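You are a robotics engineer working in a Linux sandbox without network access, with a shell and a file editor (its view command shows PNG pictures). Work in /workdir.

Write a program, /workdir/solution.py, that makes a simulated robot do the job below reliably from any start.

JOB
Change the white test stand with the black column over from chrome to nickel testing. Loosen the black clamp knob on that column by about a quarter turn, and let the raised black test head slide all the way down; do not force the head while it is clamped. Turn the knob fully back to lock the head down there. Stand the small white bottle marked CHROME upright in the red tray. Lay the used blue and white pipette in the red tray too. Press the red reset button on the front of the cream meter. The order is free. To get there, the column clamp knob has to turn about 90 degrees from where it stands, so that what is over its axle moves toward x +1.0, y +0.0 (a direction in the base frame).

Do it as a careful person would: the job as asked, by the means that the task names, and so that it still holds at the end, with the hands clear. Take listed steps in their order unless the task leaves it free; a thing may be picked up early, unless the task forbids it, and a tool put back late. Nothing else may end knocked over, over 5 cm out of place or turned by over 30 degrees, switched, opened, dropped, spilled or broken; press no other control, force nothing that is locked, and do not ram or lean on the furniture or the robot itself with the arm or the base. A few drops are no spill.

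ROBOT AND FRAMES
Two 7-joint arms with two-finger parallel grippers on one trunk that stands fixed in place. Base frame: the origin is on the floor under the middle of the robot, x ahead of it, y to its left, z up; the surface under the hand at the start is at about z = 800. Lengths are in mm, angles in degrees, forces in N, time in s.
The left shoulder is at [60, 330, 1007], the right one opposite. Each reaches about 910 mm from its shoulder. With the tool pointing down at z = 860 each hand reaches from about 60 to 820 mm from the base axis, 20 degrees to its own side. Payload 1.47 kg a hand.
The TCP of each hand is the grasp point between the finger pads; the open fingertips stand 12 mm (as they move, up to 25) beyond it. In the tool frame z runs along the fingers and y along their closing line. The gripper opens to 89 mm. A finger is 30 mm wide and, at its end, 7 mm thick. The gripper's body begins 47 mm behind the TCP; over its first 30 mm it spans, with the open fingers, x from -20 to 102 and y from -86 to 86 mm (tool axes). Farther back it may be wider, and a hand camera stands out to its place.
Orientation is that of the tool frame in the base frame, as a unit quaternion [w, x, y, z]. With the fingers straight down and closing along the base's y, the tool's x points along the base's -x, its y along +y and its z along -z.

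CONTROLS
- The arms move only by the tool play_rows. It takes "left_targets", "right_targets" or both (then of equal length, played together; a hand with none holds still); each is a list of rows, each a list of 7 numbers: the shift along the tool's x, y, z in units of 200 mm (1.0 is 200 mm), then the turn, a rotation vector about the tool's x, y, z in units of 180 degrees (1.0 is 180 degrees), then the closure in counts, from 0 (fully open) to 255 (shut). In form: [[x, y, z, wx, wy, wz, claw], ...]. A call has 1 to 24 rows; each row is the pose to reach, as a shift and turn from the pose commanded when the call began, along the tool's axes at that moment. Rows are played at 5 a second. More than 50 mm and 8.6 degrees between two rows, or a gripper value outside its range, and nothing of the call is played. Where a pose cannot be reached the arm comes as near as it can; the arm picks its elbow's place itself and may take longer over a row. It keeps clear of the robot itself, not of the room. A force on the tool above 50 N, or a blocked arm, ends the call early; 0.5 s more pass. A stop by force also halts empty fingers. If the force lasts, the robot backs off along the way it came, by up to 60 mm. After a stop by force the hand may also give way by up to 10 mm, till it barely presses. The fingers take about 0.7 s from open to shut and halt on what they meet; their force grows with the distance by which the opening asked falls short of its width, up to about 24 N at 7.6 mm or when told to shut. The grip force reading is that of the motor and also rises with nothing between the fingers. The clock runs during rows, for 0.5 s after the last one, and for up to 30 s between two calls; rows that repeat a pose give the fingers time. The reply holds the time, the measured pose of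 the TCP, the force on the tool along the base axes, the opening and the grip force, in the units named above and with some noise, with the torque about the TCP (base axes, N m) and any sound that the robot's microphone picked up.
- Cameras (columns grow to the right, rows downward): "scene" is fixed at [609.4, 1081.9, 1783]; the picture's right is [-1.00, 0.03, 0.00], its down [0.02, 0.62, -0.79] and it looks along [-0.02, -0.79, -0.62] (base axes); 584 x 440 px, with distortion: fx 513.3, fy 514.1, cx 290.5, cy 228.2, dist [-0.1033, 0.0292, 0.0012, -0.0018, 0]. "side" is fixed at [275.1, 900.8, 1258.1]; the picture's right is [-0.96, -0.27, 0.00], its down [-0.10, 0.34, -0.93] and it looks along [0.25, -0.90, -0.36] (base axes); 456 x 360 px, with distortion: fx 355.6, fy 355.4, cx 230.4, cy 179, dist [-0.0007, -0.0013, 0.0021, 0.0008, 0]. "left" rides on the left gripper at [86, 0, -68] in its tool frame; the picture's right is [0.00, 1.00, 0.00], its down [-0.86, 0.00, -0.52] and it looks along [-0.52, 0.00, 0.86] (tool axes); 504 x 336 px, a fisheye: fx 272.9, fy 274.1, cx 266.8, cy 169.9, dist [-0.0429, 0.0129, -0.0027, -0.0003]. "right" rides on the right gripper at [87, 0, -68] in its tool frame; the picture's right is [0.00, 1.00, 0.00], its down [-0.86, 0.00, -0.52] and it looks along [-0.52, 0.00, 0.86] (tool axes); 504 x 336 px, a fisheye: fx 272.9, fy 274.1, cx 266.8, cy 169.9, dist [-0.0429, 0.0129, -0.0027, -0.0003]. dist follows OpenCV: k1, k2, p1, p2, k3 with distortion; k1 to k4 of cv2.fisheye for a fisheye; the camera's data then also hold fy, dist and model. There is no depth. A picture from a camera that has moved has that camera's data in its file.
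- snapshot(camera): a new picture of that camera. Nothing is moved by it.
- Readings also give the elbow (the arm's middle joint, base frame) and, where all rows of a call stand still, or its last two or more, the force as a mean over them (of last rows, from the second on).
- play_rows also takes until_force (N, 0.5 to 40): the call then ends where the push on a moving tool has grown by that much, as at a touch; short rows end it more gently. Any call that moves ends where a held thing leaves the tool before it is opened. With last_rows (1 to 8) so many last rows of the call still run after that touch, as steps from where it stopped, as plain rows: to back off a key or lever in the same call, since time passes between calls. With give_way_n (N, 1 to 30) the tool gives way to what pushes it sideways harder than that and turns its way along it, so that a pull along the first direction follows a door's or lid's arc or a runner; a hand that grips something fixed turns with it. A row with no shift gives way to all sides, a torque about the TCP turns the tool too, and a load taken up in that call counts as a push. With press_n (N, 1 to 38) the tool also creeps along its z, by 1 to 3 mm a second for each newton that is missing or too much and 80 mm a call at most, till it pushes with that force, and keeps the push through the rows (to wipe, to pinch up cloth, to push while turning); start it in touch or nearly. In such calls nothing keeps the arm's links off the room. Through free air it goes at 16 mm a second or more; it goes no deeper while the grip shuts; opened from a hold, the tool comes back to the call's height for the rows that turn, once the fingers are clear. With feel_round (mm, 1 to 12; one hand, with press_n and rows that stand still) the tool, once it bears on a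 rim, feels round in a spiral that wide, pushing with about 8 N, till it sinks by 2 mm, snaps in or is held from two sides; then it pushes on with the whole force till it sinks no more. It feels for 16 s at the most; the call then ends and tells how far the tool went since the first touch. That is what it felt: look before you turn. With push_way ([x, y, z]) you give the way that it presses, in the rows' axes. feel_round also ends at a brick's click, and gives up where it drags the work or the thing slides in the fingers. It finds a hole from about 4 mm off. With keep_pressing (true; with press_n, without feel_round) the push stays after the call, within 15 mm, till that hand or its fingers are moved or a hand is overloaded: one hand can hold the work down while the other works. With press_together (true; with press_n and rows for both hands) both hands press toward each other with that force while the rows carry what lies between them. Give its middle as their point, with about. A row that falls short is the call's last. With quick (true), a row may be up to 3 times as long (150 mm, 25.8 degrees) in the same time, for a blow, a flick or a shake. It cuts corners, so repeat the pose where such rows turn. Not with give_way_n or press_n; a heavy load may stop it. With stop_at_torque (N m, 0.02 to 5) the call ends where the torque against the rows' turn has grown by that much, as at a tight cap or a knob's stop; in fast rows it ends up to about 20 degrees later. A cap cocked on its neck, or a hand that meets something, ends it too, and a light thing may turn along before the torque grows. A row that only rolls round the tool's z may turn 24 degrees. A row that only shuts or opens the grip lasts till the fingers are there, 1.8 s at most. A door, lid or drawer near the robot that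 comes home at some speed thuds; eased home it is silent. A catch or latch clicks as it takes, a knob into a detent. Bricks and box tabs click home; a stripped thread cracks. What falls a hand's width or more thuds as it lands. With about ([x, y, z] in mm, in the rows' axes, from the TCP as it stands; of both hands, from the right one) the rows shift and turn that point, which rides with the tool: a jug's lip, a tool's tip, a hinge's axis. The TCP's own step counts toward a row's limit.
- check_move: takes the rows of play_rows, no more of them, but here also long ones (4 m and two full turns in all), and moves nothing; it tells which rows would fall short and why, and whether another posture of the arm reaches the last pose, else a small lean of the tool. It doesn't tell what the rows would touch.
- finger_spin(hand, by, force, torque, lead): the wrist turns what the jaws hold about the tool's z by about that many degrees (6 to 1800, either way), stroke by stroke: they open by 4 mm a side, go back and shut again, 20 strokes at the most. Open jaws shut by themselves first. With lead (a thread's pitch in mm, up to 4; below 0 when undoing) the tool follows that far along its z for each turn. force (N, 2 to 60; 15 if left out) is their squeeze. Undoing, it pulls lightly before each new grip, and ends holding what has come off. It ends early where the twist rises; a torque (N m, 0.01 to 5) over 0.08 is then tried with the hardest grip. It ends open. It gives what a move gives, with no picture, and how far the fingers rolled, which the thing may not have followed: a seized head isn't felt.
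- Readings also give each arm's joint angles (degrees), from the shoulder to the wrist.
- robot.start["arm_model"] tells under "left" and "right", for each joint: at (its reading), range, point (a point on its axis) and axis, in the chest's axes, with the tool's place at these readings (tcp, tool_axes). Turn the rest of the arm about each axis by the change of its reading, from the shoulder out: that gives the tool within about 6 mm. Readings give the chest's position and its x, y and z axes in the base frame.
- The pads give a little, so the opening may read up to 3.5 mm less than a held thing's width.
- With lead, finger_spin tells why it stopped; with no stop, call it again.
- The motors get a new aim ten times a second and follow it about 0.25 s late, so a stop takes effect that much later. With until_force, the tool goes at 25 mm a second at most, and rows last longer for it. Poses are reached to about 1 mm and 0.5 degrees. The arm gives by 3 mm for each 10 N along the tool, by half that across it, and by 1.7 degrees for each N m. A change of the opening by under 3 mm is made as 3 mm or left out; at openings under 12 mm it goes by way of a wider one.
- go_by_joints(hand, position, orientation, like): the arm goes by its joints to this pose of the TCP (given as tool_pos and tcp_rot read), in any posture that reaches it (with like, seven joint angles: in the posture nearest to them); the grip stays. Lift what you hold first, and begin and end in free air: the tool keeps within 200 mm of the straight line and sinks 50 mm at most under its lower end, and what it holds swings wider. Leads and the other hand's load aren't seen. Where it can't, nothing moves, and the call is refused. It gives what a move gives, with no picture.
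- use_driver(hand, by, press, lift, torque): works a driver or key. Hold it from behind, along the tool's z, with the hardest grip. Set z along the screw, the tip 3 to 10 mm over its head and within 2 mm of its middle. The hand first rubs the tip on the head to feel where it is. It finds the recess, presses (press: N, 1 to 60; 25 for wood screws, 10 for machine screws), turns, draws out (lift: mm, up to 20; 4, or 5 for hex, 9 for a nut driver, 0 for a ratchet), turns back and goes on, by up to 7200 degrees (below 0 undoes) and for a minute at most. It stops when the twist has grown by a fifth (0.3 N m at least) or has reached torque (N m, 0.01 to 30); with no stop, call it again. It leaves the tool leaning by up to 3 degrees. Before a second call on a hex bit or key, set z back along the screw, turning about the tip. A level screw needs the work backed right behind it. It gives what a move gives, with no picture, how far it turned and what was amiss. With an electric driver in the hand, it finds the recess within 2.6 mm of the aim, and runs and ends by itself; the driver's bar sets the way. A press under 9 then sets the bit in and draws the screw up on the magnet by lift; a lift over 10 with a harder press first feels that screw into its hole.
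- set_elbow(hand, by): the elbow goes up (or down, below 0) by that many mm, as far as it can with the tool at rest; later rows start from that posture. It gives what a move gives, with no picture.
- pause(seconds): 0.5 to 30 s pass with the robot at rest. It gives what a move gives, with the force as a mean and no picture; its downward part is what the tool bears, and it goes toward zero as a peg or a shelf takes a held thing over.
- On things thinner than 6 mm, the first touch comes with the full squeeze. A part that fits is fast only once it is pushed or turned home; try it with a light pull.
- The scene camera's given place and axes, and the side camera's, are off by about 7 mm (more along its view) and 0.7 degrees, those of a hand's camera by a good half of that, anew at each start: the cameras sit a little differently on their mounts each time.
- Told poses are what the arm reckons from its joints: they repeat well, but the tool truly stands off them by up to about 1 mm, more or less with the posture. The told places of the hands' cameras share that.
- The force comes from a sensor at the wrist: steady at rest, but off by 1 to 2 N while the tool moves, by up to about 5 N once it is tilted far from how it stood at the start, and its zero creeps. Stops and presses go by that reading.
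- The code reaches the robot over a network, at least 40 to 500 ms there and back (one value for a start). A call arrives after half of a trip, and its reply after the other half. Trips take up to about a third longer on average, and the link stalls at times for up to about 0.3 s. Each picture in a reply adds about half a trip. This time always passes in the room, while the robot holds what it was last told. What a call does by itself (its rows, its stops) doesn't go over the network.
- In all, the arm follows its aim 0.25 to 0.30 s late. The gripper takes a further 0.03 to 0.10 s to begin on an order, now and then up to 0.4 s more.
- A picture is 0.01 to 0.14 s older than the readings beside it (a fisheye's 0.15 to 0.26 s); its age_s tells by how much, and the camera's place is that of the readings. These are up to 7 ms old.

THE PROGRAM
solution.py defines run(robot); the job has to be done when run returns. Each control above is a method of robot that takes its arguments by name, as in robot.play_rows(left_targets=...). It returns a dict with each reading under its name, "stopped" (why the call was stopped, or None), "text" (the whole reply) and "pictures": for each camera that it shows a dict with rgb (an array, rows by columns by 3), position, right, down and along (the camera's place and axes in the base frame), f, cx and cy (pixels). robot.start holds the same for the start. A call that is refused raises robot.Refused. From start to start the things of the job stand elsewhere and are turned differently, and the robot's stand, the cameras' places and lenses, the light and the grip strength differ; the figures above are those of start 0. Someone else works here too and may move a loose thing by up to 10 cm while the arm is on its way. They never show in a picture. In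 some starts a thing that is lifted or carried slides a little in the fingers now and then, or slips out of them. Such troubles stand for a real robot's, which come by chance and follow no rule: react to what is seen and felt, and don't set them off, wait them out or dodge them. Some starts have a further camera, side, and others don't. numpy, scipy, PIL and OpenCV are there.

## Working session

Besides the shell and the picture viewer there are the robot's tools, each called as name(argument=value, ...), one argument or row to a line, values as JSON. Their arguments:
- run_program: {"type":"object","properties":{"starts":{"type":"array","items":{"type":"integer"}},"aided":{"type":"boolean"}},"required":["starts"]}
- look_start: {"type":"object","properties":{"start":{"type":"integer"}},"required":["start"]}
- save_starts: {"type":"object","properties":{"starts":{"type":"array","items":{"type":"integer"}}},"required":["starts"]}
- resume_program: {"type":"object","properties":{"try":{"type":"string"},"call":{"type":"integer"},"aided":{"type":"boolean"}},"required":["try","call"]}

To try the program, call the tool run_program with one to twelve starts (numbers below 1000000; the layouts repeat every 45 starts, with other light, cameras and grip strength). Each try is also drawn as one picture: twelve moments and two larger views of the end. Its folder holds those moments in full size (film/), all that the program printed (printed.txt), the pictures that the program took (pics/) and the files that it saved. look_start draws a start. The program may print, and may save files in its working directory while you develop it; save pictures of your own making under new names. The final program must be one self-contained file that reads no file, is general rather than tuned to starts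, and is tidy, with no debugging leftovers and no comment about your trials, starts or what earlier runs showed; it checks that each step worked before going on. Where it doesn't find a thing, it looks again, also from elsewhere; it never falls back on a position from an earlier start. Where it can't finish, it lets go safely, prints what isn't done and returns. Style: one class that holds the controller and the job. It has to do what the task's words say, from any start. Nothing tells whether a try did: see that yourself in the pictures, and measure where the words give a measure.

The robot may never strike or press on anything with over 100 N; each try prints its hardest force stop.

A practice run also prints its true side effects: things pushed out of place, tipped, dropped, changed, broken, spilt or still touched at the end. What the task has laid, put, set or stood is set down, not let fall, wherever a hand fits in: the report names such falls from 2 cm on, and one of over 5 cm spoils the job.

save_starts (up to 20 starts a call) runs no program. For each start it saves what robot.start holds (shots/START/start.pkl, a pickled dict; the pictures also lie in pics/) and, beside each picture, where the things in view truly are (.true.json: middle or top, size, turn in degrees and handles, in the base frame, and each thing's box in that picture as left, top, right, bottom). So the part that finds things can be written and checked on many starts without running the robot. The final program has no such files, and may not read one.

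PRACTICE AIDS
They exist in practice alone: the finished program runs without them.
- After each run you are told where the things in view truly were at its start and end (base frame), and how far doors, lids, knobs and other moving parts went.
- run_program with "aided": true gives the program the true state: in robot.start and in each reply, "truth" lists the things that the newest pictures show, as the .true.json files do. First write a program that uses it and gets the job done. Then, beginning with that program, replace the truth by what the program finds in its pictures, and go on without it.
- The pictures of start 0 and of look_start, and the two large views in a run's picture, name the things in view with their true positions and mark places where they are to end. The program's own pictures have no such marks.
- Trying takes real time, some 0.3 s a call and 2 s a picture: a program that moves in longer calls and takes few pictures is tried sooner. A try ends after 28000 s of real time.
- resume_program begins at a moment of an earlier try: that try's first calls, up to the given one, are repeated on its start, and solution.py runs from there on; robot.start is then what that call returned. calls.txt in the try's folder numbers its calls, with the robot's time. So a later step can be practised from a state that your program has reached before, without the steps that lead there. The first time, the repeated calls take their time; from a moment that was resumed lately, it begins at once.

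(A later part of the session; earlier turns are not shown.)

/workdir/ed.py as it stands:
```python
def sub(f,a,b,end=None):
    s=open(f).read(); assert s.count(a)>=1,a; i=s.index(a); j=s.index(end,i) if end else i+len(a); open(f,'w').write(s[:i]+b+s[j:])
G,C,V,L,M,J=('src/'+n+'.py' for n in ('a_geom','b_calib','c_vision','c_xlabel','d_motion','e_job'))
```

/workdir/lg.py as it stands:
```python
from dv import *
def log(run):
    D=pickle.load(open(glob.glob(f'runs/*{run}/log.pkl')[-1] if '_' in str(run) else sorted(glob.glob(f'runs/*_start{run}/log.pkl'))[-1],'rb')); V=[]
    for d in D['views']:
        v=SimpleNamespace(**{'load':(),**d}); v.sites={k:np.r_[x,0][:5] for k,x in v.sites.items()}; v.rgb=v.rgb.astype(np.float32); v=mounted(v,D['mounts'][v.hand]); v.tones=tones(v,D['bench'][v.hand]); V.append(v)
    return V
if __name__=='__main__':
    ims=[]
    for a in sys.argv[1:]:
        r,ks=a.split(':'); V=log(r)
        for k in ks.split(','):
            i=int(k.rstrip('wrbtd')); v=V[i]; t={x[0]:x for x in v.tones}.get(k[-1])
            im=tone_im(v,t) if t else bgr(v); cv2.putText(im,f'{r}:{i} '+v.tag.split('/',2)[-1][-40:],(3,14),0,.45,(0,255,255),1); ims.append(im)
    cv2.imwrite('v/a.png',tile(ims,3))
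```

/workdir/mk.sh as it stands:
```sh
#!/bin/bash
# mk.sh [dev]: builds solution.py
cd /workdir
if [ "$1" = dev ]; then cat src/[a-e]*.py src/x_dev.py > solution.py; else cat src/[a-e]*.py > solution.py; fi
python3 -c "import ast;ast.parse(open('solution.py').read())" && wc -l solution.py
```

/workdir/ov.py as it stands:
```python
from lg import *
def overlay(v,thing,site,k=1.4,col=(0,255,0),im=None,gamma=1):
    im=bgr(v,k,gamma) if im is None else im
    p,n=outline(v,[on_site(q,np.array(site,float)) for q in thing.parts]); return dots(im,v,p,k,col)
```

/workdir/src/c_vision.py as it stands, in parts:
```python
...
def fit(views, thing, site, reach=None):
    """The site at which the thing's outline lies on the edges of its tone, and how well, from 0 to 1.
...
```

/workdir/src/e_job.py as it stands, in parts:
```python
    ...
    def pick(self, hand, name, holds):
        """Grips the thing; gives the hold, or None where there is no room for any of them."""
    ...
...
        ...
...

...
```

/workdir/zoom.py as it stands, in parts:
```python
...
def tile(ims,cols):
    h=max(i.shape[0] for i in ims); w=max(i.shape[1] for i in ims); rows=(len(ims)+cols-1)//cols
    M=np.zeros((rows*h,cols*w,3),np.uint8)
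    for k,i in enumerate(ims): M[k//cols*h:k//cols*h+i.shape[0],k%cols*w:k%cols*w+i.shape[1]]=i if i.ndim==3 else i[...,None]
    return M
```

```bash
                    raise RuntimeError(f"the fingers missed the {name}")
                return choice[1]
        raise RuntimeError(f"the fingers could not get round the {name}")

    def seen_hold(self, hand, name, hold):
        """The hold as it is now, should the thing have slid in the fingers."""
        thing, site = self.things[name], held_site(self.pose(hand), hold)
        seen, quality = fit([self.look(hand)], thing, site, thing.slide)
        return hold if quality < thing.least or alike(seen, site) else hold_on(seen, self.pose(hand))

    def lift(self, hand, name, hold):
        """Raises the held thing to the height for carrying."""
        balls = self.things[name].balls
        self.load[hand] = np.c_[(balls[:, :3] - hold[0]) @ hold[1], balls[:, 3]]
        balls = balls_at(self.things[name], held_site(self.pose(hand), hold))
        rise = CARRYING_HEIGHT - min(balls[:, 2] - balls[:, 3])
        if rise > 3:
            self.shift(hand, rise * Z, step=12)

    def bring(self, hand, name, hold):
        """Takes the held thing over the tray or, with no way there, over the bench; gives that site or None."""
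        for spots in (self.tray_spots(name), self.bench_spots(name), [self.sites[name]]):
            choice = self.come_over(hand, name, [(spot + (0, 0, 0, yaw, 0), hold) for spot in spots
                                                 for yaw in (self.things[name].free_yaws if not spot[4] else [0])])
            if choice:
                break
        else:
            raise RuntimeError(f"the {hand} hand has no way to carry the {name}")
        inmates = [other for other in ("pipette", "bottle") if other != name and self.in_tray(self.sites[other][:3])]
        if not self.in_tray(choice[0][:3]) or self.locate(hand, "tray"):
            return choice[0]
        for other in inmates:
            self.locate(hand, other)
        return None

    def put(self, hand, name, hold):
        """Carries the held thing, sets it down by touch and finds it there."""
        thing, site = self.things[name], None
        for _ in range(6):
            try:
                self.lift(hand, name, hold)
                hold, before = self.seen_hold(hand, name, hold), hold
                if hold is before and site is not None:
                    break
                site = self.bring(hand, name, hold) if hold is before else None
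            except RuntimeError as trouble:
                if not self.holds(hand, thing.widths):
                    raise RuntimeError(f"the {name} slipped out of the fingers") from trouble
                hold, site = self.seen_hold(hand, name, hold), None
        else:
            raise RuntimeError(f"the {name} could not be brought to a place")
        above, place = self.pose(hand), tool_at(site, hold)[0]
        touched = self.feel(hand, place + 15 * Z - above[0], 5, 5) or self.feel(hand, -28 * Z, 1.5, 4)
        if self.holds(hand, thing.widths):
            slid = self.seen_hold(hand, name, hold)[0] - hold[0] if self.pose(hand)[0][2] > place[2] + 12 else 0 * Z
            if not touched or self.pose(hand)[0][2] > place[2] + 12 + length(slid):
                self.move(hand, above, step=15)
                raise RuntimeError(f"the {name} did not touch down where it should")
        self.grip(hand, thing.opening)
        self.note(name, site, thing if site is self.sites[name] else None)
        self.move(hand, above, step=15)
        self.locate(hand, name)

    def is_away(self, name):
        thing, site = self.things[name], self.sites[name]
        balls = balls_at(thing, site)
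        lies_low = thing is PROPPED_PIPETTE and balls[:, 2].max() < BENCH + 45
        return (thing is THINGS[name][0] or lies_low) and self.in_tray(balls[:, :3])

    def carry(self, name):
        """Has the hand that suits best take the thing toward the tray."""
        def reaches(hand, holds, sites):
            return any(self.in_reach(hand, shifted(tool_at(site, hold), 100 * Z)) for site in sites for hold in holds)

        ends = self.tray_spots(name)
        carriers = [(hand, holds) for holds in self.things[name].holds for hand in HANDS
                    if reaches(hand, holds, [self.sites[name]])]
        for hand, holds in sorted(carriers, key=lambda c: (self.tries[c[0], id(c[1])], not reaches(*c, ends))):
            hold = self.pick(hand, name, holds)
            if hold:
                self.put(hand, name, hold)
                self.tries[hand, id(holds)] += 1
                return
        raise RuntimeError(f"no hand can come at the {name}")

    def put_away(self, name):
        for _ in range(4):
            if self.is_away(name):
                return
            if name == "bottle" and not self.label_read and self.things[name] is BOTTLE:
                self.read_labels()
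            self.carry(name)
        raise RuntimeError(f"the {name} is not in the tray")

    def check_tray(self):
        """Looks into the tray once more and puts right what is amiss there."""
        hand = "left" if self.sites["tray"][1] > -100 else "right"
        self.set_out(hand)
        self.grip(hand, OPEN)
        self.travel(hand, *[looking_down(self.sites["tray"][:3] + (x, 0, 330)) for x in (0, -50, -100)])
        views = [self.look(hand)]
        for name in ("tray", "pipette", "bottle"):
            if not self.detect(name, views):
                raise RuntimeError(f"the {name} is not where it was")
        self.put_away("pipette")
        self.put_away("bottle")

    # ------------------------------------------------------------ the meter

    def press_reset(self):
        meter = self.sites["meter"]
        button, inward = site_at(on_site(BUTTON.on_meter, meter), meter[3]), heading(meter[3])

        def poised(back, up, rotation):
            """The pose that has the shut fingers' leading corner before the button."""
            return button[:3] - back * inward + up * Z - rotation @ (-14, 0, 21.5), rotation

        for hand, yaw in [(hand, yaw) for yaw in (0, 20, -20, 35, -35) for hand in HANDS[::-1]]:
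            rotation = facing(meter[3] + yaw, 32)
            self.set_out(hand)
            self.grip(hand, OPEN)
            way = self.route(hand, poised(60, 50, rotation))
            if way and self.plan(hand, [poised(20, 0, rotation)], way, 0, ignore=("small things",), enough=4):
                break
        else:
            raise RuntimeError("no hand can come at the reset button")
        self.follow(hand, way.poses)
        views = [self.look(hand)]
        self.move(hand, poised(45, 20, rotation))
        button, quality = fit(views + [self.look(hand)], BUTTON, button)
        if quality < BUTTON.least:
            raise RuntimeError("the reset button is not to be seen")
        self.grip(hand, 0)
        self.move(hand, poised(7, 1, rotation), step=8)
        idle = self.force(hand)
        for _ in range(20):
            self.play(hand, [shifted(self.pose(hand), 0.9 * inward)])
            clicked = "click" in self.state["text"]
            if clicked or (idle - self.force(hand)) @ inward > 5:
                break
        self.move(hand, poised(40, 0, rotation), step=15)
        self.move(hand, poised(60, 70, rotation))
        self.grip(hand, OPEN)
        if not clicked:
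            raise RuntimeError("the reset button did not click")

    # ------------------------------------------------------------ the stand

    def knob_pose(self, slope, back=0.0):
        """The right hand's pose at the knob, with the fingers sloping down across its axle."""
        rotation = attitude(self.knob) @ turn(Y, slope) @ turn(Z, -10) @ np.column_stack([Y, Z, X])
        return self.knob[:3] - rotation @ (KNOB_IN_HAND + back * Z), rotation

    def find_knob(self, stops):
        """Finds the knob, on the raised or the lowered head, from these (slope, distance) stops."""
        views = []
        for slope, back in stops:
            self.move("right", self.knob_pose(slope, back), step=20)
            views.append(self.look("right"))
        knob, quality = max((fit(views, HEAD, site_at(at_height(self.knob, BENCH + height), self.knob[3]))
                             for height in STAND.knob_heights), key=lambda found: found[1])
        if quality < HEAD.least:
            raise RuntimeError("the test head is not where it should be")
        self.knob = knob

    def head_is_down(self):
        return self.knob[2] < BENCH + STAND.knob_heights[1] + 6

    def grip_knob(self, slope):
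        self.grip("right", 40)
        self.move("right", self.knob_pose(slope), step=8, swing=5)
        self.grip("right", 0)
        if not self.holds("right", KNOB_WIDTHS):
            raise RuntimeError("the fingers missed the knob")

    def turn_knob(self, degrees, step=3.0, **options):
        """Turns the gripped knob; tells whether it went all the way."""
        (place, rotation), axle = self.pose("right"), heading(self.knob[3] + 90)
        arm = rotation @ KNOB_IN_HAND
        turns = [turn(axle, a) for a in np.linspace(0, degrees, 1 + int(np.ceil(abs(degrees) / step)))[1:]]
        whole = self.play("right", [(place + arm - t @ arm, t @ rotation) for t in turns], **options)
        self.knob_turn += turn_of(self.pose("right")[1] @ rotation.T) @ axle
        return whole

    def loosen_knob(self):
        """Turns the knob by a quarter turn, and on by a little if the head does not yield to a light touch yet."""
        self.grip("right", 40)
        self.move("right", self.knob_pose(0, 50))
        for _ in range(4):
            self.grip_knob(0)
            if not self.turn_knob(np.clip(90 - self.knob_turn, 12, 45)):
                raise RuntimeError("the knob does not turn")
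            if self.knob_turn > 85 and not self.feel("right", -10 * Z, 0.7, 5):
                self.knob[2] -= 10
                return
        raise RuntimeError("the test head does not slide")

    def lower_head(self):
        """Eases the head down by its knob, till the stop bears all its weight."""
        top = self.pose("right")[0][2]
        self.feel("right", -68 * Z, 4, 8)
        bearing = self.force("right")[2]
        self.feel("right", -22 * Z, 1, 4.5)
        for _ in range(8):
            if self.force("right")[2] > bearing + HEAD.weight:
                break
            self.shift("right", -1.0 * Z)
        self.knob[2] -= top - self.pose("right")[0][2]
        if not self.head_is_down():
            raise RuntimeError("the test head did not come to its lower stop")

    def lock_head(self):
        """Turns the knob back, stroke by stroke, to its stop."""
        for stroke in range(5):
            if stroke or not self.holds("right", KNOB_WIDTHS):
                self.grip_knob(45)
            stopped = not self.turn_knob(-35, step=1.6, stop_at_torque=0.15)
            if self.knob_turn < (10 if stopped else -10):
                self.turn_knob(-2)
                self.knob_turn = 0.0
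                return
        raise RuntimeError("the knob did not come to its stop")

    def change_head(self):
        if self.knob is None:
            self.knob = self.sites["stand"] + (0, 0, STAND.knob_heights[0], 0, 0)
        self.set_out("right")
        self.grip("right", OPEN)
        clear = shifted(self.knob_pose(35, 150), (1067 - self.knob[2]) * Z)
        self.go_by_joints("right", clear, LEVEL_POSTURE)
        try:
            self.find_knob([(35, 150), (40, 60)] + [(0, 60)] * (not self.head_is_down()))
            if not self.head_is_down():
                self.loosen_knob()
                self.lower_head()
            self.lock_head()
            self.grip("right", 40)
            self.move("right", self.knob_pose(40, 60), step=10)
            self.grip("right", OPEN)
            self.find_knob([(40, 60), (40, 150)])
        finally:
            if self.closure["right"] == 255:
                self.grip("right", 40)
                self.shift("right", -60 * self.pose("right")[1][:, 2], step=10)
            self.move("right", clear)
            self.go_by_joints("right", hub("right"), USUAL_POSTURE)
        if not self.head_is_down():
            raise RuntimeError("the test head is not down")

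    # ------------------------------------------------------------ the job

    def let_go(self, hand):
        """Sets down whatever the hand holds, and takes the hand up and away."""
        if self.holds(hand, (10, OPEN)):
            for _ in range(5):
                if self.feel(hand, -50 * Z, 2.5, 4):
                    break
        if self.closure[hand] == 255:
            self.grip(hand, self.opening(hand) + 28)
        self.park(hand)
        self.grip(hand, OPEN)

    def work(self):
        steps = {"lay the pipette in the tray": lambda: self.put_away("pipette"),
                 "stand the chrome bottle in the tray": lambda: self.put_away("bottle"),
                 "press the reset button": self.press_reset,
                 "lower the test head and lock it": self.change_head,
                 "see both things in the tray": self.check_tray}
        troubles = (RuntimeError, self.robot.Refused)
        try:
            self.get_ready()
            for _ in range(4):
                for step, action in list(steps.items()):
                    try:
                        action()
                        del steps[step]
                    except troubles as trouble:
                        print(f"Could not {step} yet: {trouble}")
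                        for hand in HANDS:
                            self.let_go(hand)
                        self.take_stock(["tray", "pipette", "other bottle", "bottle"])
            for hand in HANDS:
                self.let_go(hand)
        except troubles as trouble:
            print(f"Giving up: {trouble}")
        print("Not done: " + "; ".join(steps) if steps else "The changeover is done.")


def run(robot):
    Changeover(robot).work()
E
python3 - <<'E'
from ed import *
sub(G,"CARRYING_HEIGHT =","KNOB_WIDTHS = (18, 27)\nCARRYING_HEIGHT =")
sub(V,"reach=(12, 12, 12, 4, 0), least=0.55)","reach=(12, 12, 12, 4, 0), least=0.55, weight=4.0)")
sub('src/x_dev.py',"def look(self, hand):\n        v = Changeover.look(self, hand)","def look(self, hand, load=()):\n        v = Changeover.look(self, hand, load)")
sub('src/x_dev.py',"EVENTS.append('        fit %s n%d %s q%.2f' % ([k for k, v in globals().items() if v is thing][0], len(views), r[0], r[1])); return r","EVENTS.append('        fit %s n%d %s q%.2f' % ([k for k, v in globals().items() if v is thing][0], len(views), r[0], r[1]) + (' SLIDE %s' % (r[0] - site) if reach else '')); return r")
sub('lg.py',"v=SimpleNamespace(**d);","v=SimpleNamespace(**{'load':(),**d}); v.sites={k:np.r_[x,0][:5] for k,x in v.sites.items()};")
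f='off.py'
sub(f,"return {'stand'","S5={'stand'")
sub(f,"""d+[552,-280,800],0]},{""","""d+[552,-280,800],0]}\n    return {k:np.r_[v,0] for k,v in S5.items()},{""")
sub(f,"def look(s,hand):","def look(s,hand,load=()):")
sub(f,"        if step==1.5: s.shift(hand,by*2/3); return True\n        if step==1: s.shift(hand,by*10/22); return True","        if step==1.5: s.shift(hand,by*15/28); return True\n        if step==1: s.shift(hand,by*13/22); return True")
sub(f,"[x is holds for x in S.THINGS[name].holds]","[x is holds for x in s.things[name].holds]")
sub(f,"rng.uniform(-25,25)]","rng.uniform(-25,25),0]")
sub(f,"th=S.THINGS[name];","th=S.THINGS[name][0];")
sub(f,"    def press_reset(s):","""    def find_knob(s,stops):
        for a in stops: s.move('right',s.knob_pose(*a),step=20)
    def lower_head(s):
        s.shift('right',-81*S.Z); s.knob[2]-=81
    def bring(s,hand,name,hold):
        r=super().bring(hand,name,hold); s.out.append('' if s.in_tray(r[:3]) else '>origin' if S.alike(r,s.sites[name]) else '>bench'); return r
    def press_reset(s):""")
E
./mk.sh dev; export OMP_NUM_THREADS=1 OPENBLAS_NUM_THREADS=1; time python3 off.py - | sed 's/rows.*looks//' | cut -c1-190 | paste -sd'|' | fold -w 4000
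```

```text
1372 solution.py
0 p:l0  L L L b:r0  btn:r  29 3s |1 p:l0  L b:r0  btn:r  27 2s |2 p:l0  L b:r0  btn:r  27 1s |3 p:l0  L L b:r0  btn:r  28 2s |4 p:l0  L b:r3  btn:r  27 2s |5 p:l0  L L b:l0  btn:r  28 1s |6 p:l0  L b:r2  btn:r  27 1s |7 p:l0  L L b:r2  btn:r  28 2s |8 p:l0  L b:r2  btn:r  27 2s |9 p:l0  L L b:r0  btn:r  28 2s |10 p:l0  L L b:l0  btn:r  28 2s |11 p:l0  L b:r0  btn:r  27 2s |12 p:l0  L L b:r0  btn:r  28 2s |13 p:l0  L L b:r0  btn:r  28 2s |14 p:l0x p:r0x p:l1  L b:r0  btn:r  27 1s |15 p:l0  L L b:r0  btn:r  28 1s |16 p:l0  L L b:r0  btn:r  28 2s |17 p:l0  L L b:r0  btn:r  28 1s |18 p:l0  L b:r1  btn:r  27 2s |19 p:l0  L b:r0  btn:r  27 2s |20 p:l0  L b:l0  btn:r  27 1s |21 p:l0  L L b:l0  btn:r  28 1s |22 p:l0  L L b:l0  btn:r  28 1s |23 p:l0  L b:r1  btn:r  27 1s |24 p:l0  L L b:l1  btn:r  28 2s |25 p:l0  L b:r0  btn:r  27 3s |26 p:l0  L b:r0  btn:r  27 3s |27 p:l0  L b:r0  btn:r  27 2s |28 p:l0  L L b:r0  btn:r  28 2s |29 p:l0  L b:r0  btn:r  27 1s |30 p:l0  L L b:l1  btn:r  28 1s |31 p:l0  L b:r0  btn:r  27 2s |32 p:l0  L b:r0  btn:r  27 2s |33 p:l0  L b:r1  btn:r  27 2s |34 p:l0  L b:r0  btn:r  27 1s |35 p:l0  L b:r0x b:r1x b:r2  btn:r  27 3s |36 p:l0  L b:r0  btn:l  27 2s |37 p:l0  L b:l1  btn:r  27 1s |38 p:l0  L L b:l0  btn:r  28 2s |39 p:l0  L b:r0  btn:r  27 2s |40 p:l0  L b:l0  btn:r  27 1s |41 p:l0  L b:r1  btn:r  27 1s |42 p:l0  L L b:l1  btn:r  28 1s |43 p:l0  L b:r1  btn:r  27 1s |44 p:l0  L L L b:l0  btn:r  29 2s 
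real	0m42.318s
user	1m18.928s
sys	0m0.184s
```

```bash
cd /workdir && python3 - <<'E'
from ed import *
sub(J,"""        for hand, holds in sorted(carriers, key=lambda c: (self.tries[c[0], id(c[1])], not reaches(*c, ends))):
            hold = self.pick(hand, name, holds)
            if hold:
                self.put(hand, name, hold)
                self.tries[hand, id(holds)] += 1
                return
""","""        for hand, holds in sorted(carriers, key=lambda c: (self.tries[c[0], id(c[1])] // 2, not reaches(*c, ends))):
            self.tries[hand, id(holds)] += 1
            hold = self.pick(hand, name, holds)
            if hold:
                return self.put(hand, name, hold)
""")
E
./mk.sh dev
```

```text
1371 solution.py
```

run_program(
  starts=[57,59],
)

```text
start 57: the program ran to its end; ended at 658 s after 258 calls; force stops 0; side effects: none; picture: runs/016_start57/film.png
truly, at the start (base frame, mm): column clamp knob middle [751.0, -174.0, 1007.0], turned to 0.0 degrees (shut 0.0, open 180.0); test head middle [670.0, -237.0, 1019.0], slid to 90.0 (shut 0.0, open 100.0); chrome electrolyte bottle middle [299.0, -325.0, 847.0], turned 6.0 degrees; reject tray top [365.0, 190.0, 804.0], turned -90.0 degrees; pipette middle [382.0, -148.0, 810.0], turned -94.0 degrees; bottle cap middle [299.0, -325.0, 888.0], turned 6.0 degrees; bottle cap middle [452.0, -280.0, 888.0], turned -123.0 degrees; test cell middle [613.0, -254.0, 971.0], slid to -2.0 (shut -2.0, open 4.0); nickel electrolyte bottle middle [452.0, -280.0, 847.0], turned -123.0 degrees; pipette plunger middle [375.0, -271.0, 811.0], slid to -0.0 (shut 0.0, open 15.0); end point knob middle [525.0, 31.0, 863.0], turned to 0.0 degrees (shut -60.0, open 60.0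); start key middle [533.0, 81.0, 857.0], slid to -0.0 (shut 0.0, open 2.0); mode key middle [533.0, 63.0, 857.0], slid to -0.0 (shut 0.0, open 2.0); water beaker middle [440.0, -384.0, 831.0], turned -138.0 degrees; balance knob middle [524.0, -33.0, 865.0], turned to 0.0 degrees (shut -120.0, open 120.0); spanner middle [582.0, -229.0, 856.0], turned -82.0 degrees
truly, at the end (base frame, mm): column clamp knob middle [751.0, -174.0, 913.0], turned to -0.0 degrees (shut 0.0, open 180.0); test head middle [670.0, -237.0, 925.0], slid to -3.9 (shut 0.0, open 100.0); chrome electrolyte bottle middle [332.0, 109.0, 851.0], turned 65.0 degrees; reject tray top [365.0, 190.0, 804.0], turned -90.0 degrees; pipette middle [375.0, 173.0, 814.0], turned 121.0 degrees; reset button middle [524.0, -7.0, 860.0], slid to -0.0 (shut 0.0, open 2.0); pipette plunger middle [310.0, 279.0, 815.0], slid to -0.0 (shut 0.0, open 15.0); bottle cap middle [452.0, -280.0, 888.0], turned -123.0 degrees; anvil middle [378.0, -750.0, 1129.0], slid to -0.0 (shut -30.0, open 35.0); bottle cap middle [332.0, 109.0, 892.0], turned 65.0 degrees; diamond indenter middle [378.0, -750.0, 1256.0], slid to -0.0 (shut 0.0, open 5.0); waste beaker middle [435.0, -446.0, 831.0], turned -140.0 degrees; water beaker middle [440.0, -384.0, 831.0], turned -138.0 degrees; handwheel middle [374.0, -750.0, 1009.0], turned to -0.0 degrees (shut -1350.0, open 1560.0); nickel electrolyte bottle middle [452.0, -280.0, 847.0], turned -123.0 degrees; reject tray middle [365.0, 190.0, 830.0], turned -90.0 degrees
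truly, parts that move: column clamp knob turns from 0 (shut) to 180 (open) degrees: 0 at the start, 0 to 89.7 on the way, -0 at the end; test head slides from 0 (shut) to 100 (open) mm: 90 at the start, -4.1 to 90 on the way, -3.9 at the end; test cell slides from -2 (shut) to 4 (open) mm: -2 at the start, -2 to 4 on the way, 3.9 at the end; pipette plunger slides from 0 (shut) to 15 (open) mm: -0 at the start, -0 to -0 on the way, -0 at the end; end point knob turns from -60 (shut) to 60 (open) degrees: 0 at the start, 0 to 0 on the way, 0 at the end; start key slides from 0 (shut) to 2 (open) mm: -0 at the start, -0 to -0 on the way, -0 at the end; mode key slides from 0 (shut) to 2 (open) mm: -0 at the start, -0 to -0 on the way, -0 at the end; balance knob turns from -120 (shut) to 120 (open) degrees: 0 at the start, 0 to 0 on the way, 0 at the end
Could not lay the pipette in the tray yet: the pipette slipped out of the fingers
Could not see both things in the tray yet: the fingers could not get round the pipette
The changeover is done.

start 59: the program ran to its end; ended at 1013 s after 390 calls; force stops 0; side effects: none; picture: runs/016_start59/film.png
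truly, at the start (base frame, mm): column clamp knob middle [751.0, -124.0, 1007.0], turned to 0.0 degrees (shut 0.0, open 180.0); test head middle [670.0, -187.0, 1019.0], slid to 90.0 (shut 0.0, open 100.0); chrome electrolyte bottle middle [552.0, -437.0, 847.0], turned -29.0 degrees; reject tray top [365.0, 240.0, 804.0], turned -90.0 degrees; pipette middle [407.0, 51.0, 810.0], turned 179.0 degrees; bottle cap middle [452.0, -230.0, 888.0], turned -123.0 degrees; test cell middle [613.0, -204.0, 971.0], slid to -2.0 (shut -2.0, open 4.0); end point knob middle [525.0, 81.0, 863.0], turned to 0.0 degrees (shut -60.0, open 60.0); reject tray middle [365.0, 240.0, 830.0], turned -90.0 degrees; nickel electrolyte bottle middle [452.0, -230.0, 847.0], turned -123.0 degrees; balance knob middle [524.0, 17.0, 865.0], turned to 0.0 degrees (shut -120.0, open 120.0); pipette plunger middle [283.0, 52.0, 811.0], slid to -0.0 (shut 0.0, open 15.0); water beaker middle [440.0, -334.0, 831.0], turned -138.0 degrees; spanner middle [582.0, -179.0, 856.0], turned -82.0 degrees; left tilt foot middle [534.0, 255.0, 819.0], turned to -0.0 degrees (shut 0.0, open 95.0); rubber pad middle [575.0, -188.0, 845.0], turned -90.0 degrees
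truly, at the end (base frame, mm): column clamp knob middle [751.0, -124.0, 913.0], turned to -0.0 degrees (shut 0.0, open 180.0); test head middle [670.0, -187.0, 925.0], slid to -3.9 (shut 0.0, open 100.0); chrome electrolyte bottle middle [334.0, 160.0, 851.0], turned 57.0 degrees; reject tray top [365.0, 240.0, 804.0], turned -90.0 degrees; pipette middle [471.0, 80.0, 811.0], turned -176.0 degrees; anvil middle [378.0, -700.0, 1129.0], slid to -0.0 (shut -30.0, open 35.0); diamond indenter middle [378.0, -700.0, 1256.0], slid to -0.0 (shut 0.0, open 5.0); bottle cap middle [334.0, 160.0, 892.0], turned 57.0 degrees; handwheel middle [374.0, -700.0, 1009.0], turned to -0.0 degrees (shut -1350.0, open 1560.0); waste beaker middle [435.0, -396.0, 831.0], turned -140.0 degrees; reject tray middle [365.0, 240.0, 830.0], turned -90.0 degrees; bottle cap middle [452.0, -230.0, 888.0], turned -123.0 degrees; water beaker middle [440.0, -334.0, 831.0], turned -138.0 degrees
truly, parts that move: column clamp knob turns from 0 (shut) to 180 (open) degrees: 0 at the start, 0 to 90 on the way, -0 at the end; test head slides from 0 (shut) to 100 (open) mm: 90 at the start, -4.1 to 90 on the way, -3.9 at the end; test cell slides from -2 (shut) to 4 (open) mm: -2 at the start, -2 to 4 on the way, 3.9 at the end; end point knob turns from -60 (shut) to 60 (open) degrees: 0 at the start, 0 to 0 on the way, 0 at the end; balance knob turns from -120 (shut) to 120 (open) degrees: 0 at the start, 0 to 0 on the way, 0 at the end; pipette plunger slides from 0 (shut) to 15 (open) mm: -0 at the start, -0 to -0 on the way, -0 at the end; left tilt foot turns from 0 (shut) to 95 (open) degrees: -0 at the start, -0 to -0 on the way, -0 at the end; anvil slides from -30 (shut) to 35 (open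) mm: -0 at the start, -0 to -0 on the way, -0 at the end
Could not lay the pipette in the tray yet: no hand can come at the pipette
Could not see both things in the tray yet: the pipette is not where it was
Could not lay the pipette in the tray yet: no hand can come at the pipette
Could not see both things in the tray yet: the pipette is not where it was
Could not lay the pipette in the tray yet: no hand can come at the pipette
Could not see both things in the tray yet: no hand can come at the pipette
Could not lay the pipette in the tray yet: no hand can come at the pipette
Could not see both things in the tray yet: the pipette is not where it was
Not done: lay the pipette in the tray; see both things in the tray
```

```bash
cd /workdir && cat > ev.sh <<'E'
#!/bin/bash
# ev.sh start from to : condensed events
f=$(ls -d runs/*_start$1 | tail -1)/events.txt
awk -v a=$2 -v b=$3 '{if ($1+0>0) t=$1+0; if (t>=a && t<=b) print}' $f | grep -v 'fit.*q0\.[012]\|fit.*q-' | sed 's/work\/\(<lambda>\/\)\?//; s/put_away\/carry\///; s/ (.* hand):.*changed.*/ touch/; s/; the commanded.*//; s/  */ /g; s/play //' | cut -d' ' -f1,2,4- | cut -c1-150
E
chmod +x ev.sh; echo 57; ./ev.sh 57 85 125; grep -n 'fit P.*q0.[4-9]' runs/016_start57/events.txt | sed 's/  */ /g' | tail -28; echo 59; ./ev.sh 59 80 112; grep -n 'fit P.*q0.[4-9]' runs/016_start59/events.txt | sed 's/  */ /g' | head
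```

```text
57
 85.7 follow r 15 [ 359.9 -200.1 1149.8] F [ 0.1 -0.1 -0.1] w 88.7 
 91.1 follow r 12 [ 169.7 -400.2 1150.2] F [ 0. 0. -0.1] w 88.7 
 94.9 follow l 12 [ 359.8 199. 1149.6] F [-0.1 0.1 0.3] w 88.7 
 97.0 grip l 1 [ 359.7 199.1 1149.6] F [-0.2 -0.1 0.2] w 33.7 
 102.3 follow l 19 [ 378.8 -194.8 913.9] F [-0.3 -0.2 0.5] w 33.7 
 102.3 look 9 left pick/close_in/locate [ 378.8 -194.8 913.9]
 fit n1 [ 379.7 -195.1 800. 266.7 0. ] q0.66
 104.7 follow l 1 [ 379.6 -195.6 904.5] F [-0.1 -0.3 0.5] w 33.7 
 107.1 feel l 6 [ 379.4 -194.8 882.1] F [0.1 0. 0.5] w 33.7 
 107.1 look 10 left pick/close_in/locate [ 379.4 -194.8 882.1]
 fit n1 [ 379.9 -186.2 800. 266.7 0. ] q0.63
 109.9 follow l 3 [ 379.7 -194.8 914.3] F [-0.1 -0.1 0. ] w 33.7 
 112.8 follow l 7 [ 380.1 -185.9 912.9] F [ 0.1 -0.2 0.5] w 33.7 
 112.8 look 11 left pick/close_in/locate [ 380.1 -185.9 912.9]
 fit n1 [ 379.6 -188.3 800. 266.7 0. ] q0.68
 115.2 follow l 1 [ 379.3 -188.2 903. ] F [-0.2 -0.4 0.3] w 33.7 
 117.6 feel l 6 [ 379.6 -188.6 882.9] F [-0.4 -0.4 0.5] w 33.7 
 117.6 look 12 left pick/close_in/locate [ 379.6 -188.6 882.9]
 fit n1 [ 379.9 -187. 800. 266.8 0. ] q0.64
 121.2 feel l 8 [ 380.1 -186.7 852.4] F [ 0. -0.5 0.5] w 33.7 
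 121.2 look 13 left pick/close_in/locate [ 380.1 -186.7 852.4]
 fit n1 [ 380.1 -185.6 800. 266.7 0. ] q0.57
 124.6 feel l 7 [ 380.1 -186.1 827.4] F [-0.2 -0.4 0.6] w 33.7 
 124.6 look 14 left pick/close_in/locate [ 380.1 -186.1 827.4]
 fit n1 [ 380.4 -184.8 800. 266.2 0. ] q0.48
57: fit PIPETTE n1 [ 379.7 -195.1 800. 266.7 0. ] q0.66
61: fit PIPETTE n1 [ 379.9 -186.2 800. 266.7 0. ] q0.63
65: fit PIPETTE n1 [ 379.6 -188.3 800. 266.7 0. ] q0.68
69: fit PIPETTE n1 [ 379.9 -187. 800. 266.8 0. ] q0.64
72: fit PIPETTE n1 [ 380.1 -185.6 800. 266.7 0. ] q0.57
75: fit PIPETTE n1 [ 380.4 -184.8 800. 266.2 0. ] q0.48
78: fit PIPETTE n1 [ 379.9 -189.9 800. 266.7 0. ] q0.71
110: fit PIPETTE n7 [ 377.9 -195.7 800. 267.9 0. ] q0.64
222: fit PIPETTE n1 [ 377.8 -207.3 800. 267.3 0. ] q0.56
228: fit PIPETTE n1 [ 377.8 -205. 800. 447.8 0. ] q0.55
231: fit PIPETTE n1 [ 377.8 -205. 800. 447.8 0. ] q0.61
235: fit PIPETTE n1 [ 377.9 -194.9 800. 627.7 0. ] q0.65
239: fit PIPETTE n1 [ 378.2 -195. 800. 627.9 0. ] q0.65
243: fit PIPETTE n1 [ 378.5 -186. 800. 628. 0. ] q0.64
272: fit PIPETTE n7 [ 377.7 -195.4 800. 628. 0. ] q0.63
279: fit PIPETTE n1 [ 377.6 -193.9 800. 627.8 0. ] q0.72
283: fit PIPETTE n1 [ 377.7 -194.1 800. 627.8 0. ] q0.70
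286: fit PIPETTE n1 [ 377.5 -194.3 800. 627.9 0. ] q0.61
289: fit PIPETTE n1 [ 377.7 -193.9 800. 627.9 0. ] q0.51
292: fit PIPETTE n1 [ 377.5 -193.8 800. 627.9 0. ] q0.73
297: fit PIPETTE n1 [ 378.4 -190.6 887.2 -92.1 11.5] q0.58 SLIDE [-0.2 2.4 -5.2 0. 11.2]
300: fit PIPETTE n1 [ 378.6 -190.4 901.1 -92.1 12.5] q0.59 SLIDE [-0. 0.2 -0.7 0. 1. ]
306: fit PIPETTE n1 [ 346.7 215.9 885.4 -238.2 7.4] q0.53 SLIDE [-0.5 0.4 -4.8 0. 7.3]
309: fit PIPETTE n1 [ 347.2 216.4 899.5 -238.2 6.4] q0.56 SLIDE [-0. 0. 1.1 0. -1. ]
314: fit PIPETTE n1 [ 346.9 215. 886.5 -237.8 4.3] q0.47 SLIDE [-0.1 0.1 -3.4 0. 4.3]
320: fit PIPETTE n1 [346.7 218.6 804. 122.7 0. ] q0.50
323: fit PIPETTE n1 [351. 212.6 804. 121.4 0. ] q0.69
332: fit PIPETTE n1 [350.1 213.6 804. 121.7 0. ] q0.72
59
 83.0 follow r 12 [ 169.7 -398.8 1149.3] F [-0.1 -0.1 0. ] w 88.8 
 86.5 follow l 12 [ 360.8 200.7 1149.6] F [0.3 0.1 0.1] w 88.8 
 88.3 grip l 1 [ 360.7 200.7 1149.6] F [ 0.1 -0.2 0.1] w 33.1 
 91.9 follow l 12 [ 170.3 400.8 1149.4] F [0.3 0. 0. ] w 33.1 
 95.5 follow r 12 [ 358.6 -199.5 1150.5] F [ 0.1 -0.1 0.1] w 88.8 
 97.3 grip r 1 [ 358.5 -199.5 1150.6] F [ 0.1 -0.2 0. ] w 34.0 
 100.9 follow r 12 [ 170.5 -400.3 1149.7] F [-0.1 -0.1 0.1] w 34.0 
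 104.4 follow l 12 [ 360.9 200.3 1149.7] F [ 0.2 0. -0.1] w 33.1 
 108.8 follow l 16 [359.3 48.5 915.4] F [ 0.2 -0.3 0. ] w 33.1 
 108.8 look 9 left pick/close_in/locate [359.3 48.5 915.4]
 fit n1 [359.7 51.9 800. 179.1 0. ] q0.71
 110.5 follow l 1 [359. 48.2 906. ] F [ 0.1 -0.1 0. ] w 33.1 
35: fit PIPETTE n9 [359.5 51.1 800. -0.5 0. ] q0.64
36: fit PIPETTE n9 [358.4 51.1 800. 179.5 0. ] q0.62
62: fit PIPETTE n1 [359.7 51.9 800. 179.1 0. ] q0.71
66: fit PIPETTE n1 [359.6 51.7 800. 178.9 0. ] q0.70
73: fit PIPETTE n1 [426.2 76.7 800. 4.2 0. ] q0.82
74: fit PIPETTE n1 [426.2 76.7 800. 4.2 0. ] q0.82
75: fit PIPETTE n1 [464.1 79.5 800. 4.3 0. ] q0.51
107: fit PIPETTE n7 [424.9 76.1 800. 184.3 0. ] q0.58
215: fit PROPPED_PIPETTE n1 [428.8 63.5 792.4 -4.2 8.9] q0.42
242: fit PIPETTE n7 [424.2 75.9 800. 184.4 0. ] q0.56
```

```bash
cd /workdir && ./ev.sh 57 124 140; ./ev.sh 59 110 128; grep -n 'look' runs/016_start57/events.txt | grep -v survey | sed 's/work\/.*put_away\///; s/  */ /g' | cut -d' ' -f2,5,7 | tail -32 | paste -sd'|'; export OMP_NUM_THREADS=1; python3 - <<'E'
from ov import *
V=log(57); W=log(59)
H=[i for i,v in enumerate(V) if 'seen_hold' in v.tag and abs(v.opening-20.8)<3]; print(H)
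ims=[bgr(V[14])]+[bgr(V[i]) for i in H[:5]]+[bgr(W[i]) for i in (10,11,12)]
cv2.imwrite('v/a.png',tile(ims,3))
E
```

```text
 124.6 feel l 7 [ 380.1 -186.1 827.4] F [-0.2 -0.4 0.6] w 33.7 
 124.6 look 14 left pick/close_in/locate [ 380.1 -186.1 827.4]
 fit n1 [ 380.4 -184.8 800. 266.2 0. ] q0.48
 128.3 follow l 7 [ 380.4 -185.5 1019.5] F [ 0.1 -0.2 0.1] w 33.7 
 128.3 look 15 left pick/close_in/locate [ 380.4 -185.5 1019.5]
 fit n1 [ 379.9 -189.9 800. 266.7 0. ] q0.71
 133.1 follow l 13 [ 380.5 -186.4 828. ] F [ 0.1 -0.5 0.7] w 33.7 
 135.2 grip l 1 [ 380.6 -186.4 828.2] F [ 0.3 -0.5 0.8] w 20.9 
 136.9 follow l 8 [ 380.5 -185.8 874. ] F [ 0. -0.4 0.2] w 0.0 stopped in row 5 (left hand): the held thing left the tool
 138.9 grip l 1 [ 380.5 -185.8 873.7] F [ 0.1 -0.3 0.2] w 28.1 
 110.5 follow l 1 [359. 48.2 906. ] F [ 0.1 -0.1 0. ] w 33.1 
 112.7 feel l 6 [360.2 48.5 883.9] F [0.2 0. 0. ] w 33.1 
 112.7 look 10 left pick/close_in/locate [360.2 48.5 883.9]
 fit n1 [359.6 51.7 800. 178.9 0. ] q0.70
 115.7 feel l 8 [360.1 48.6 854.1] F [ 0.3 -0.3 0.2] w 33.1 
 115.7 look 11 left pick/close_in/locate [360.1 48.6 854.1]
 118.5 follow l 6 [ 359.8 48.5 1020.5] F [ 0.4 -0.1 0. ] w 33.1 
 118.5 look 12 left pick/close_in/locate [ 359.8 48.5 1020.5]
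 fit n1 [426.2 76.7 800. 4.2 0. ] q0.82
 fit n1 [426.2 76.7 800. 4.2 0. ] q0.82
 fit n1 [464.1 79.5 800. 4.3 0. ] q0.51
 120.2 follow l 1 [ 359.8 48.4 1020.3] F [ 0.6 -0.2 0.1] w 33.1 
 124.3 follow l 14 [ 358.2 199.3 1150. ] F [ 0.2 -0.2 0. ] w 33.1 
 127.9 follow l 12 [ 169.7 400.2 1150.5] F [ 0.4 -0.2 0.1] w 33.1 
266.1 29 carry/put/seen_hold|271.9 30 carry/put/bring/locate|271.9 31 carry/put/seen_hold|285.9 32 carry/put/locate|299.6 33 work/press_reset|302.1 34 work/press_reset|336.4 35 work/change_head/find_knob|339.6 36 work/change_head/find_knob|343.1 37 work/change_head/find_knob|426.3 38 work/change_head/find_knob|429.5 39 work/change_head/find_knob|447.6 40 work/check_tray|460.3 41 carry/pick/close_in/locate|463.3 42 carry/pick/close_in/locate|468.2 43 carry/pick/close_in/locate|473.5 44 carry/pick/close_in/locate|478.4 45 carry/pick/close_in/locate|562.1 53 carry/pick/close_in/locate|567.0 54 carry/pick/close_in/locate|570.5 55 carry/pick/close_in/locate|573.9 56 carry/pick/close_in/locate|577.6 57 carry/pick/close_in/locate|587.3 58 carry/put/seen_hold|589.9 59 carry/put/seen_hold|598.4 60 carry/put/bring/locate|598.4 61 carry/put/seen_hold|601.8 62 carry/put/seen_hold|604.6 63 carry/put/bring/locate|604.6 64 carry/put/seen_hold|620.0 65 carry/put/locate|623.1 66 carry/put/locate|646.6 67 work/check_tray
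[58, 59, 61, 62, 64]
```

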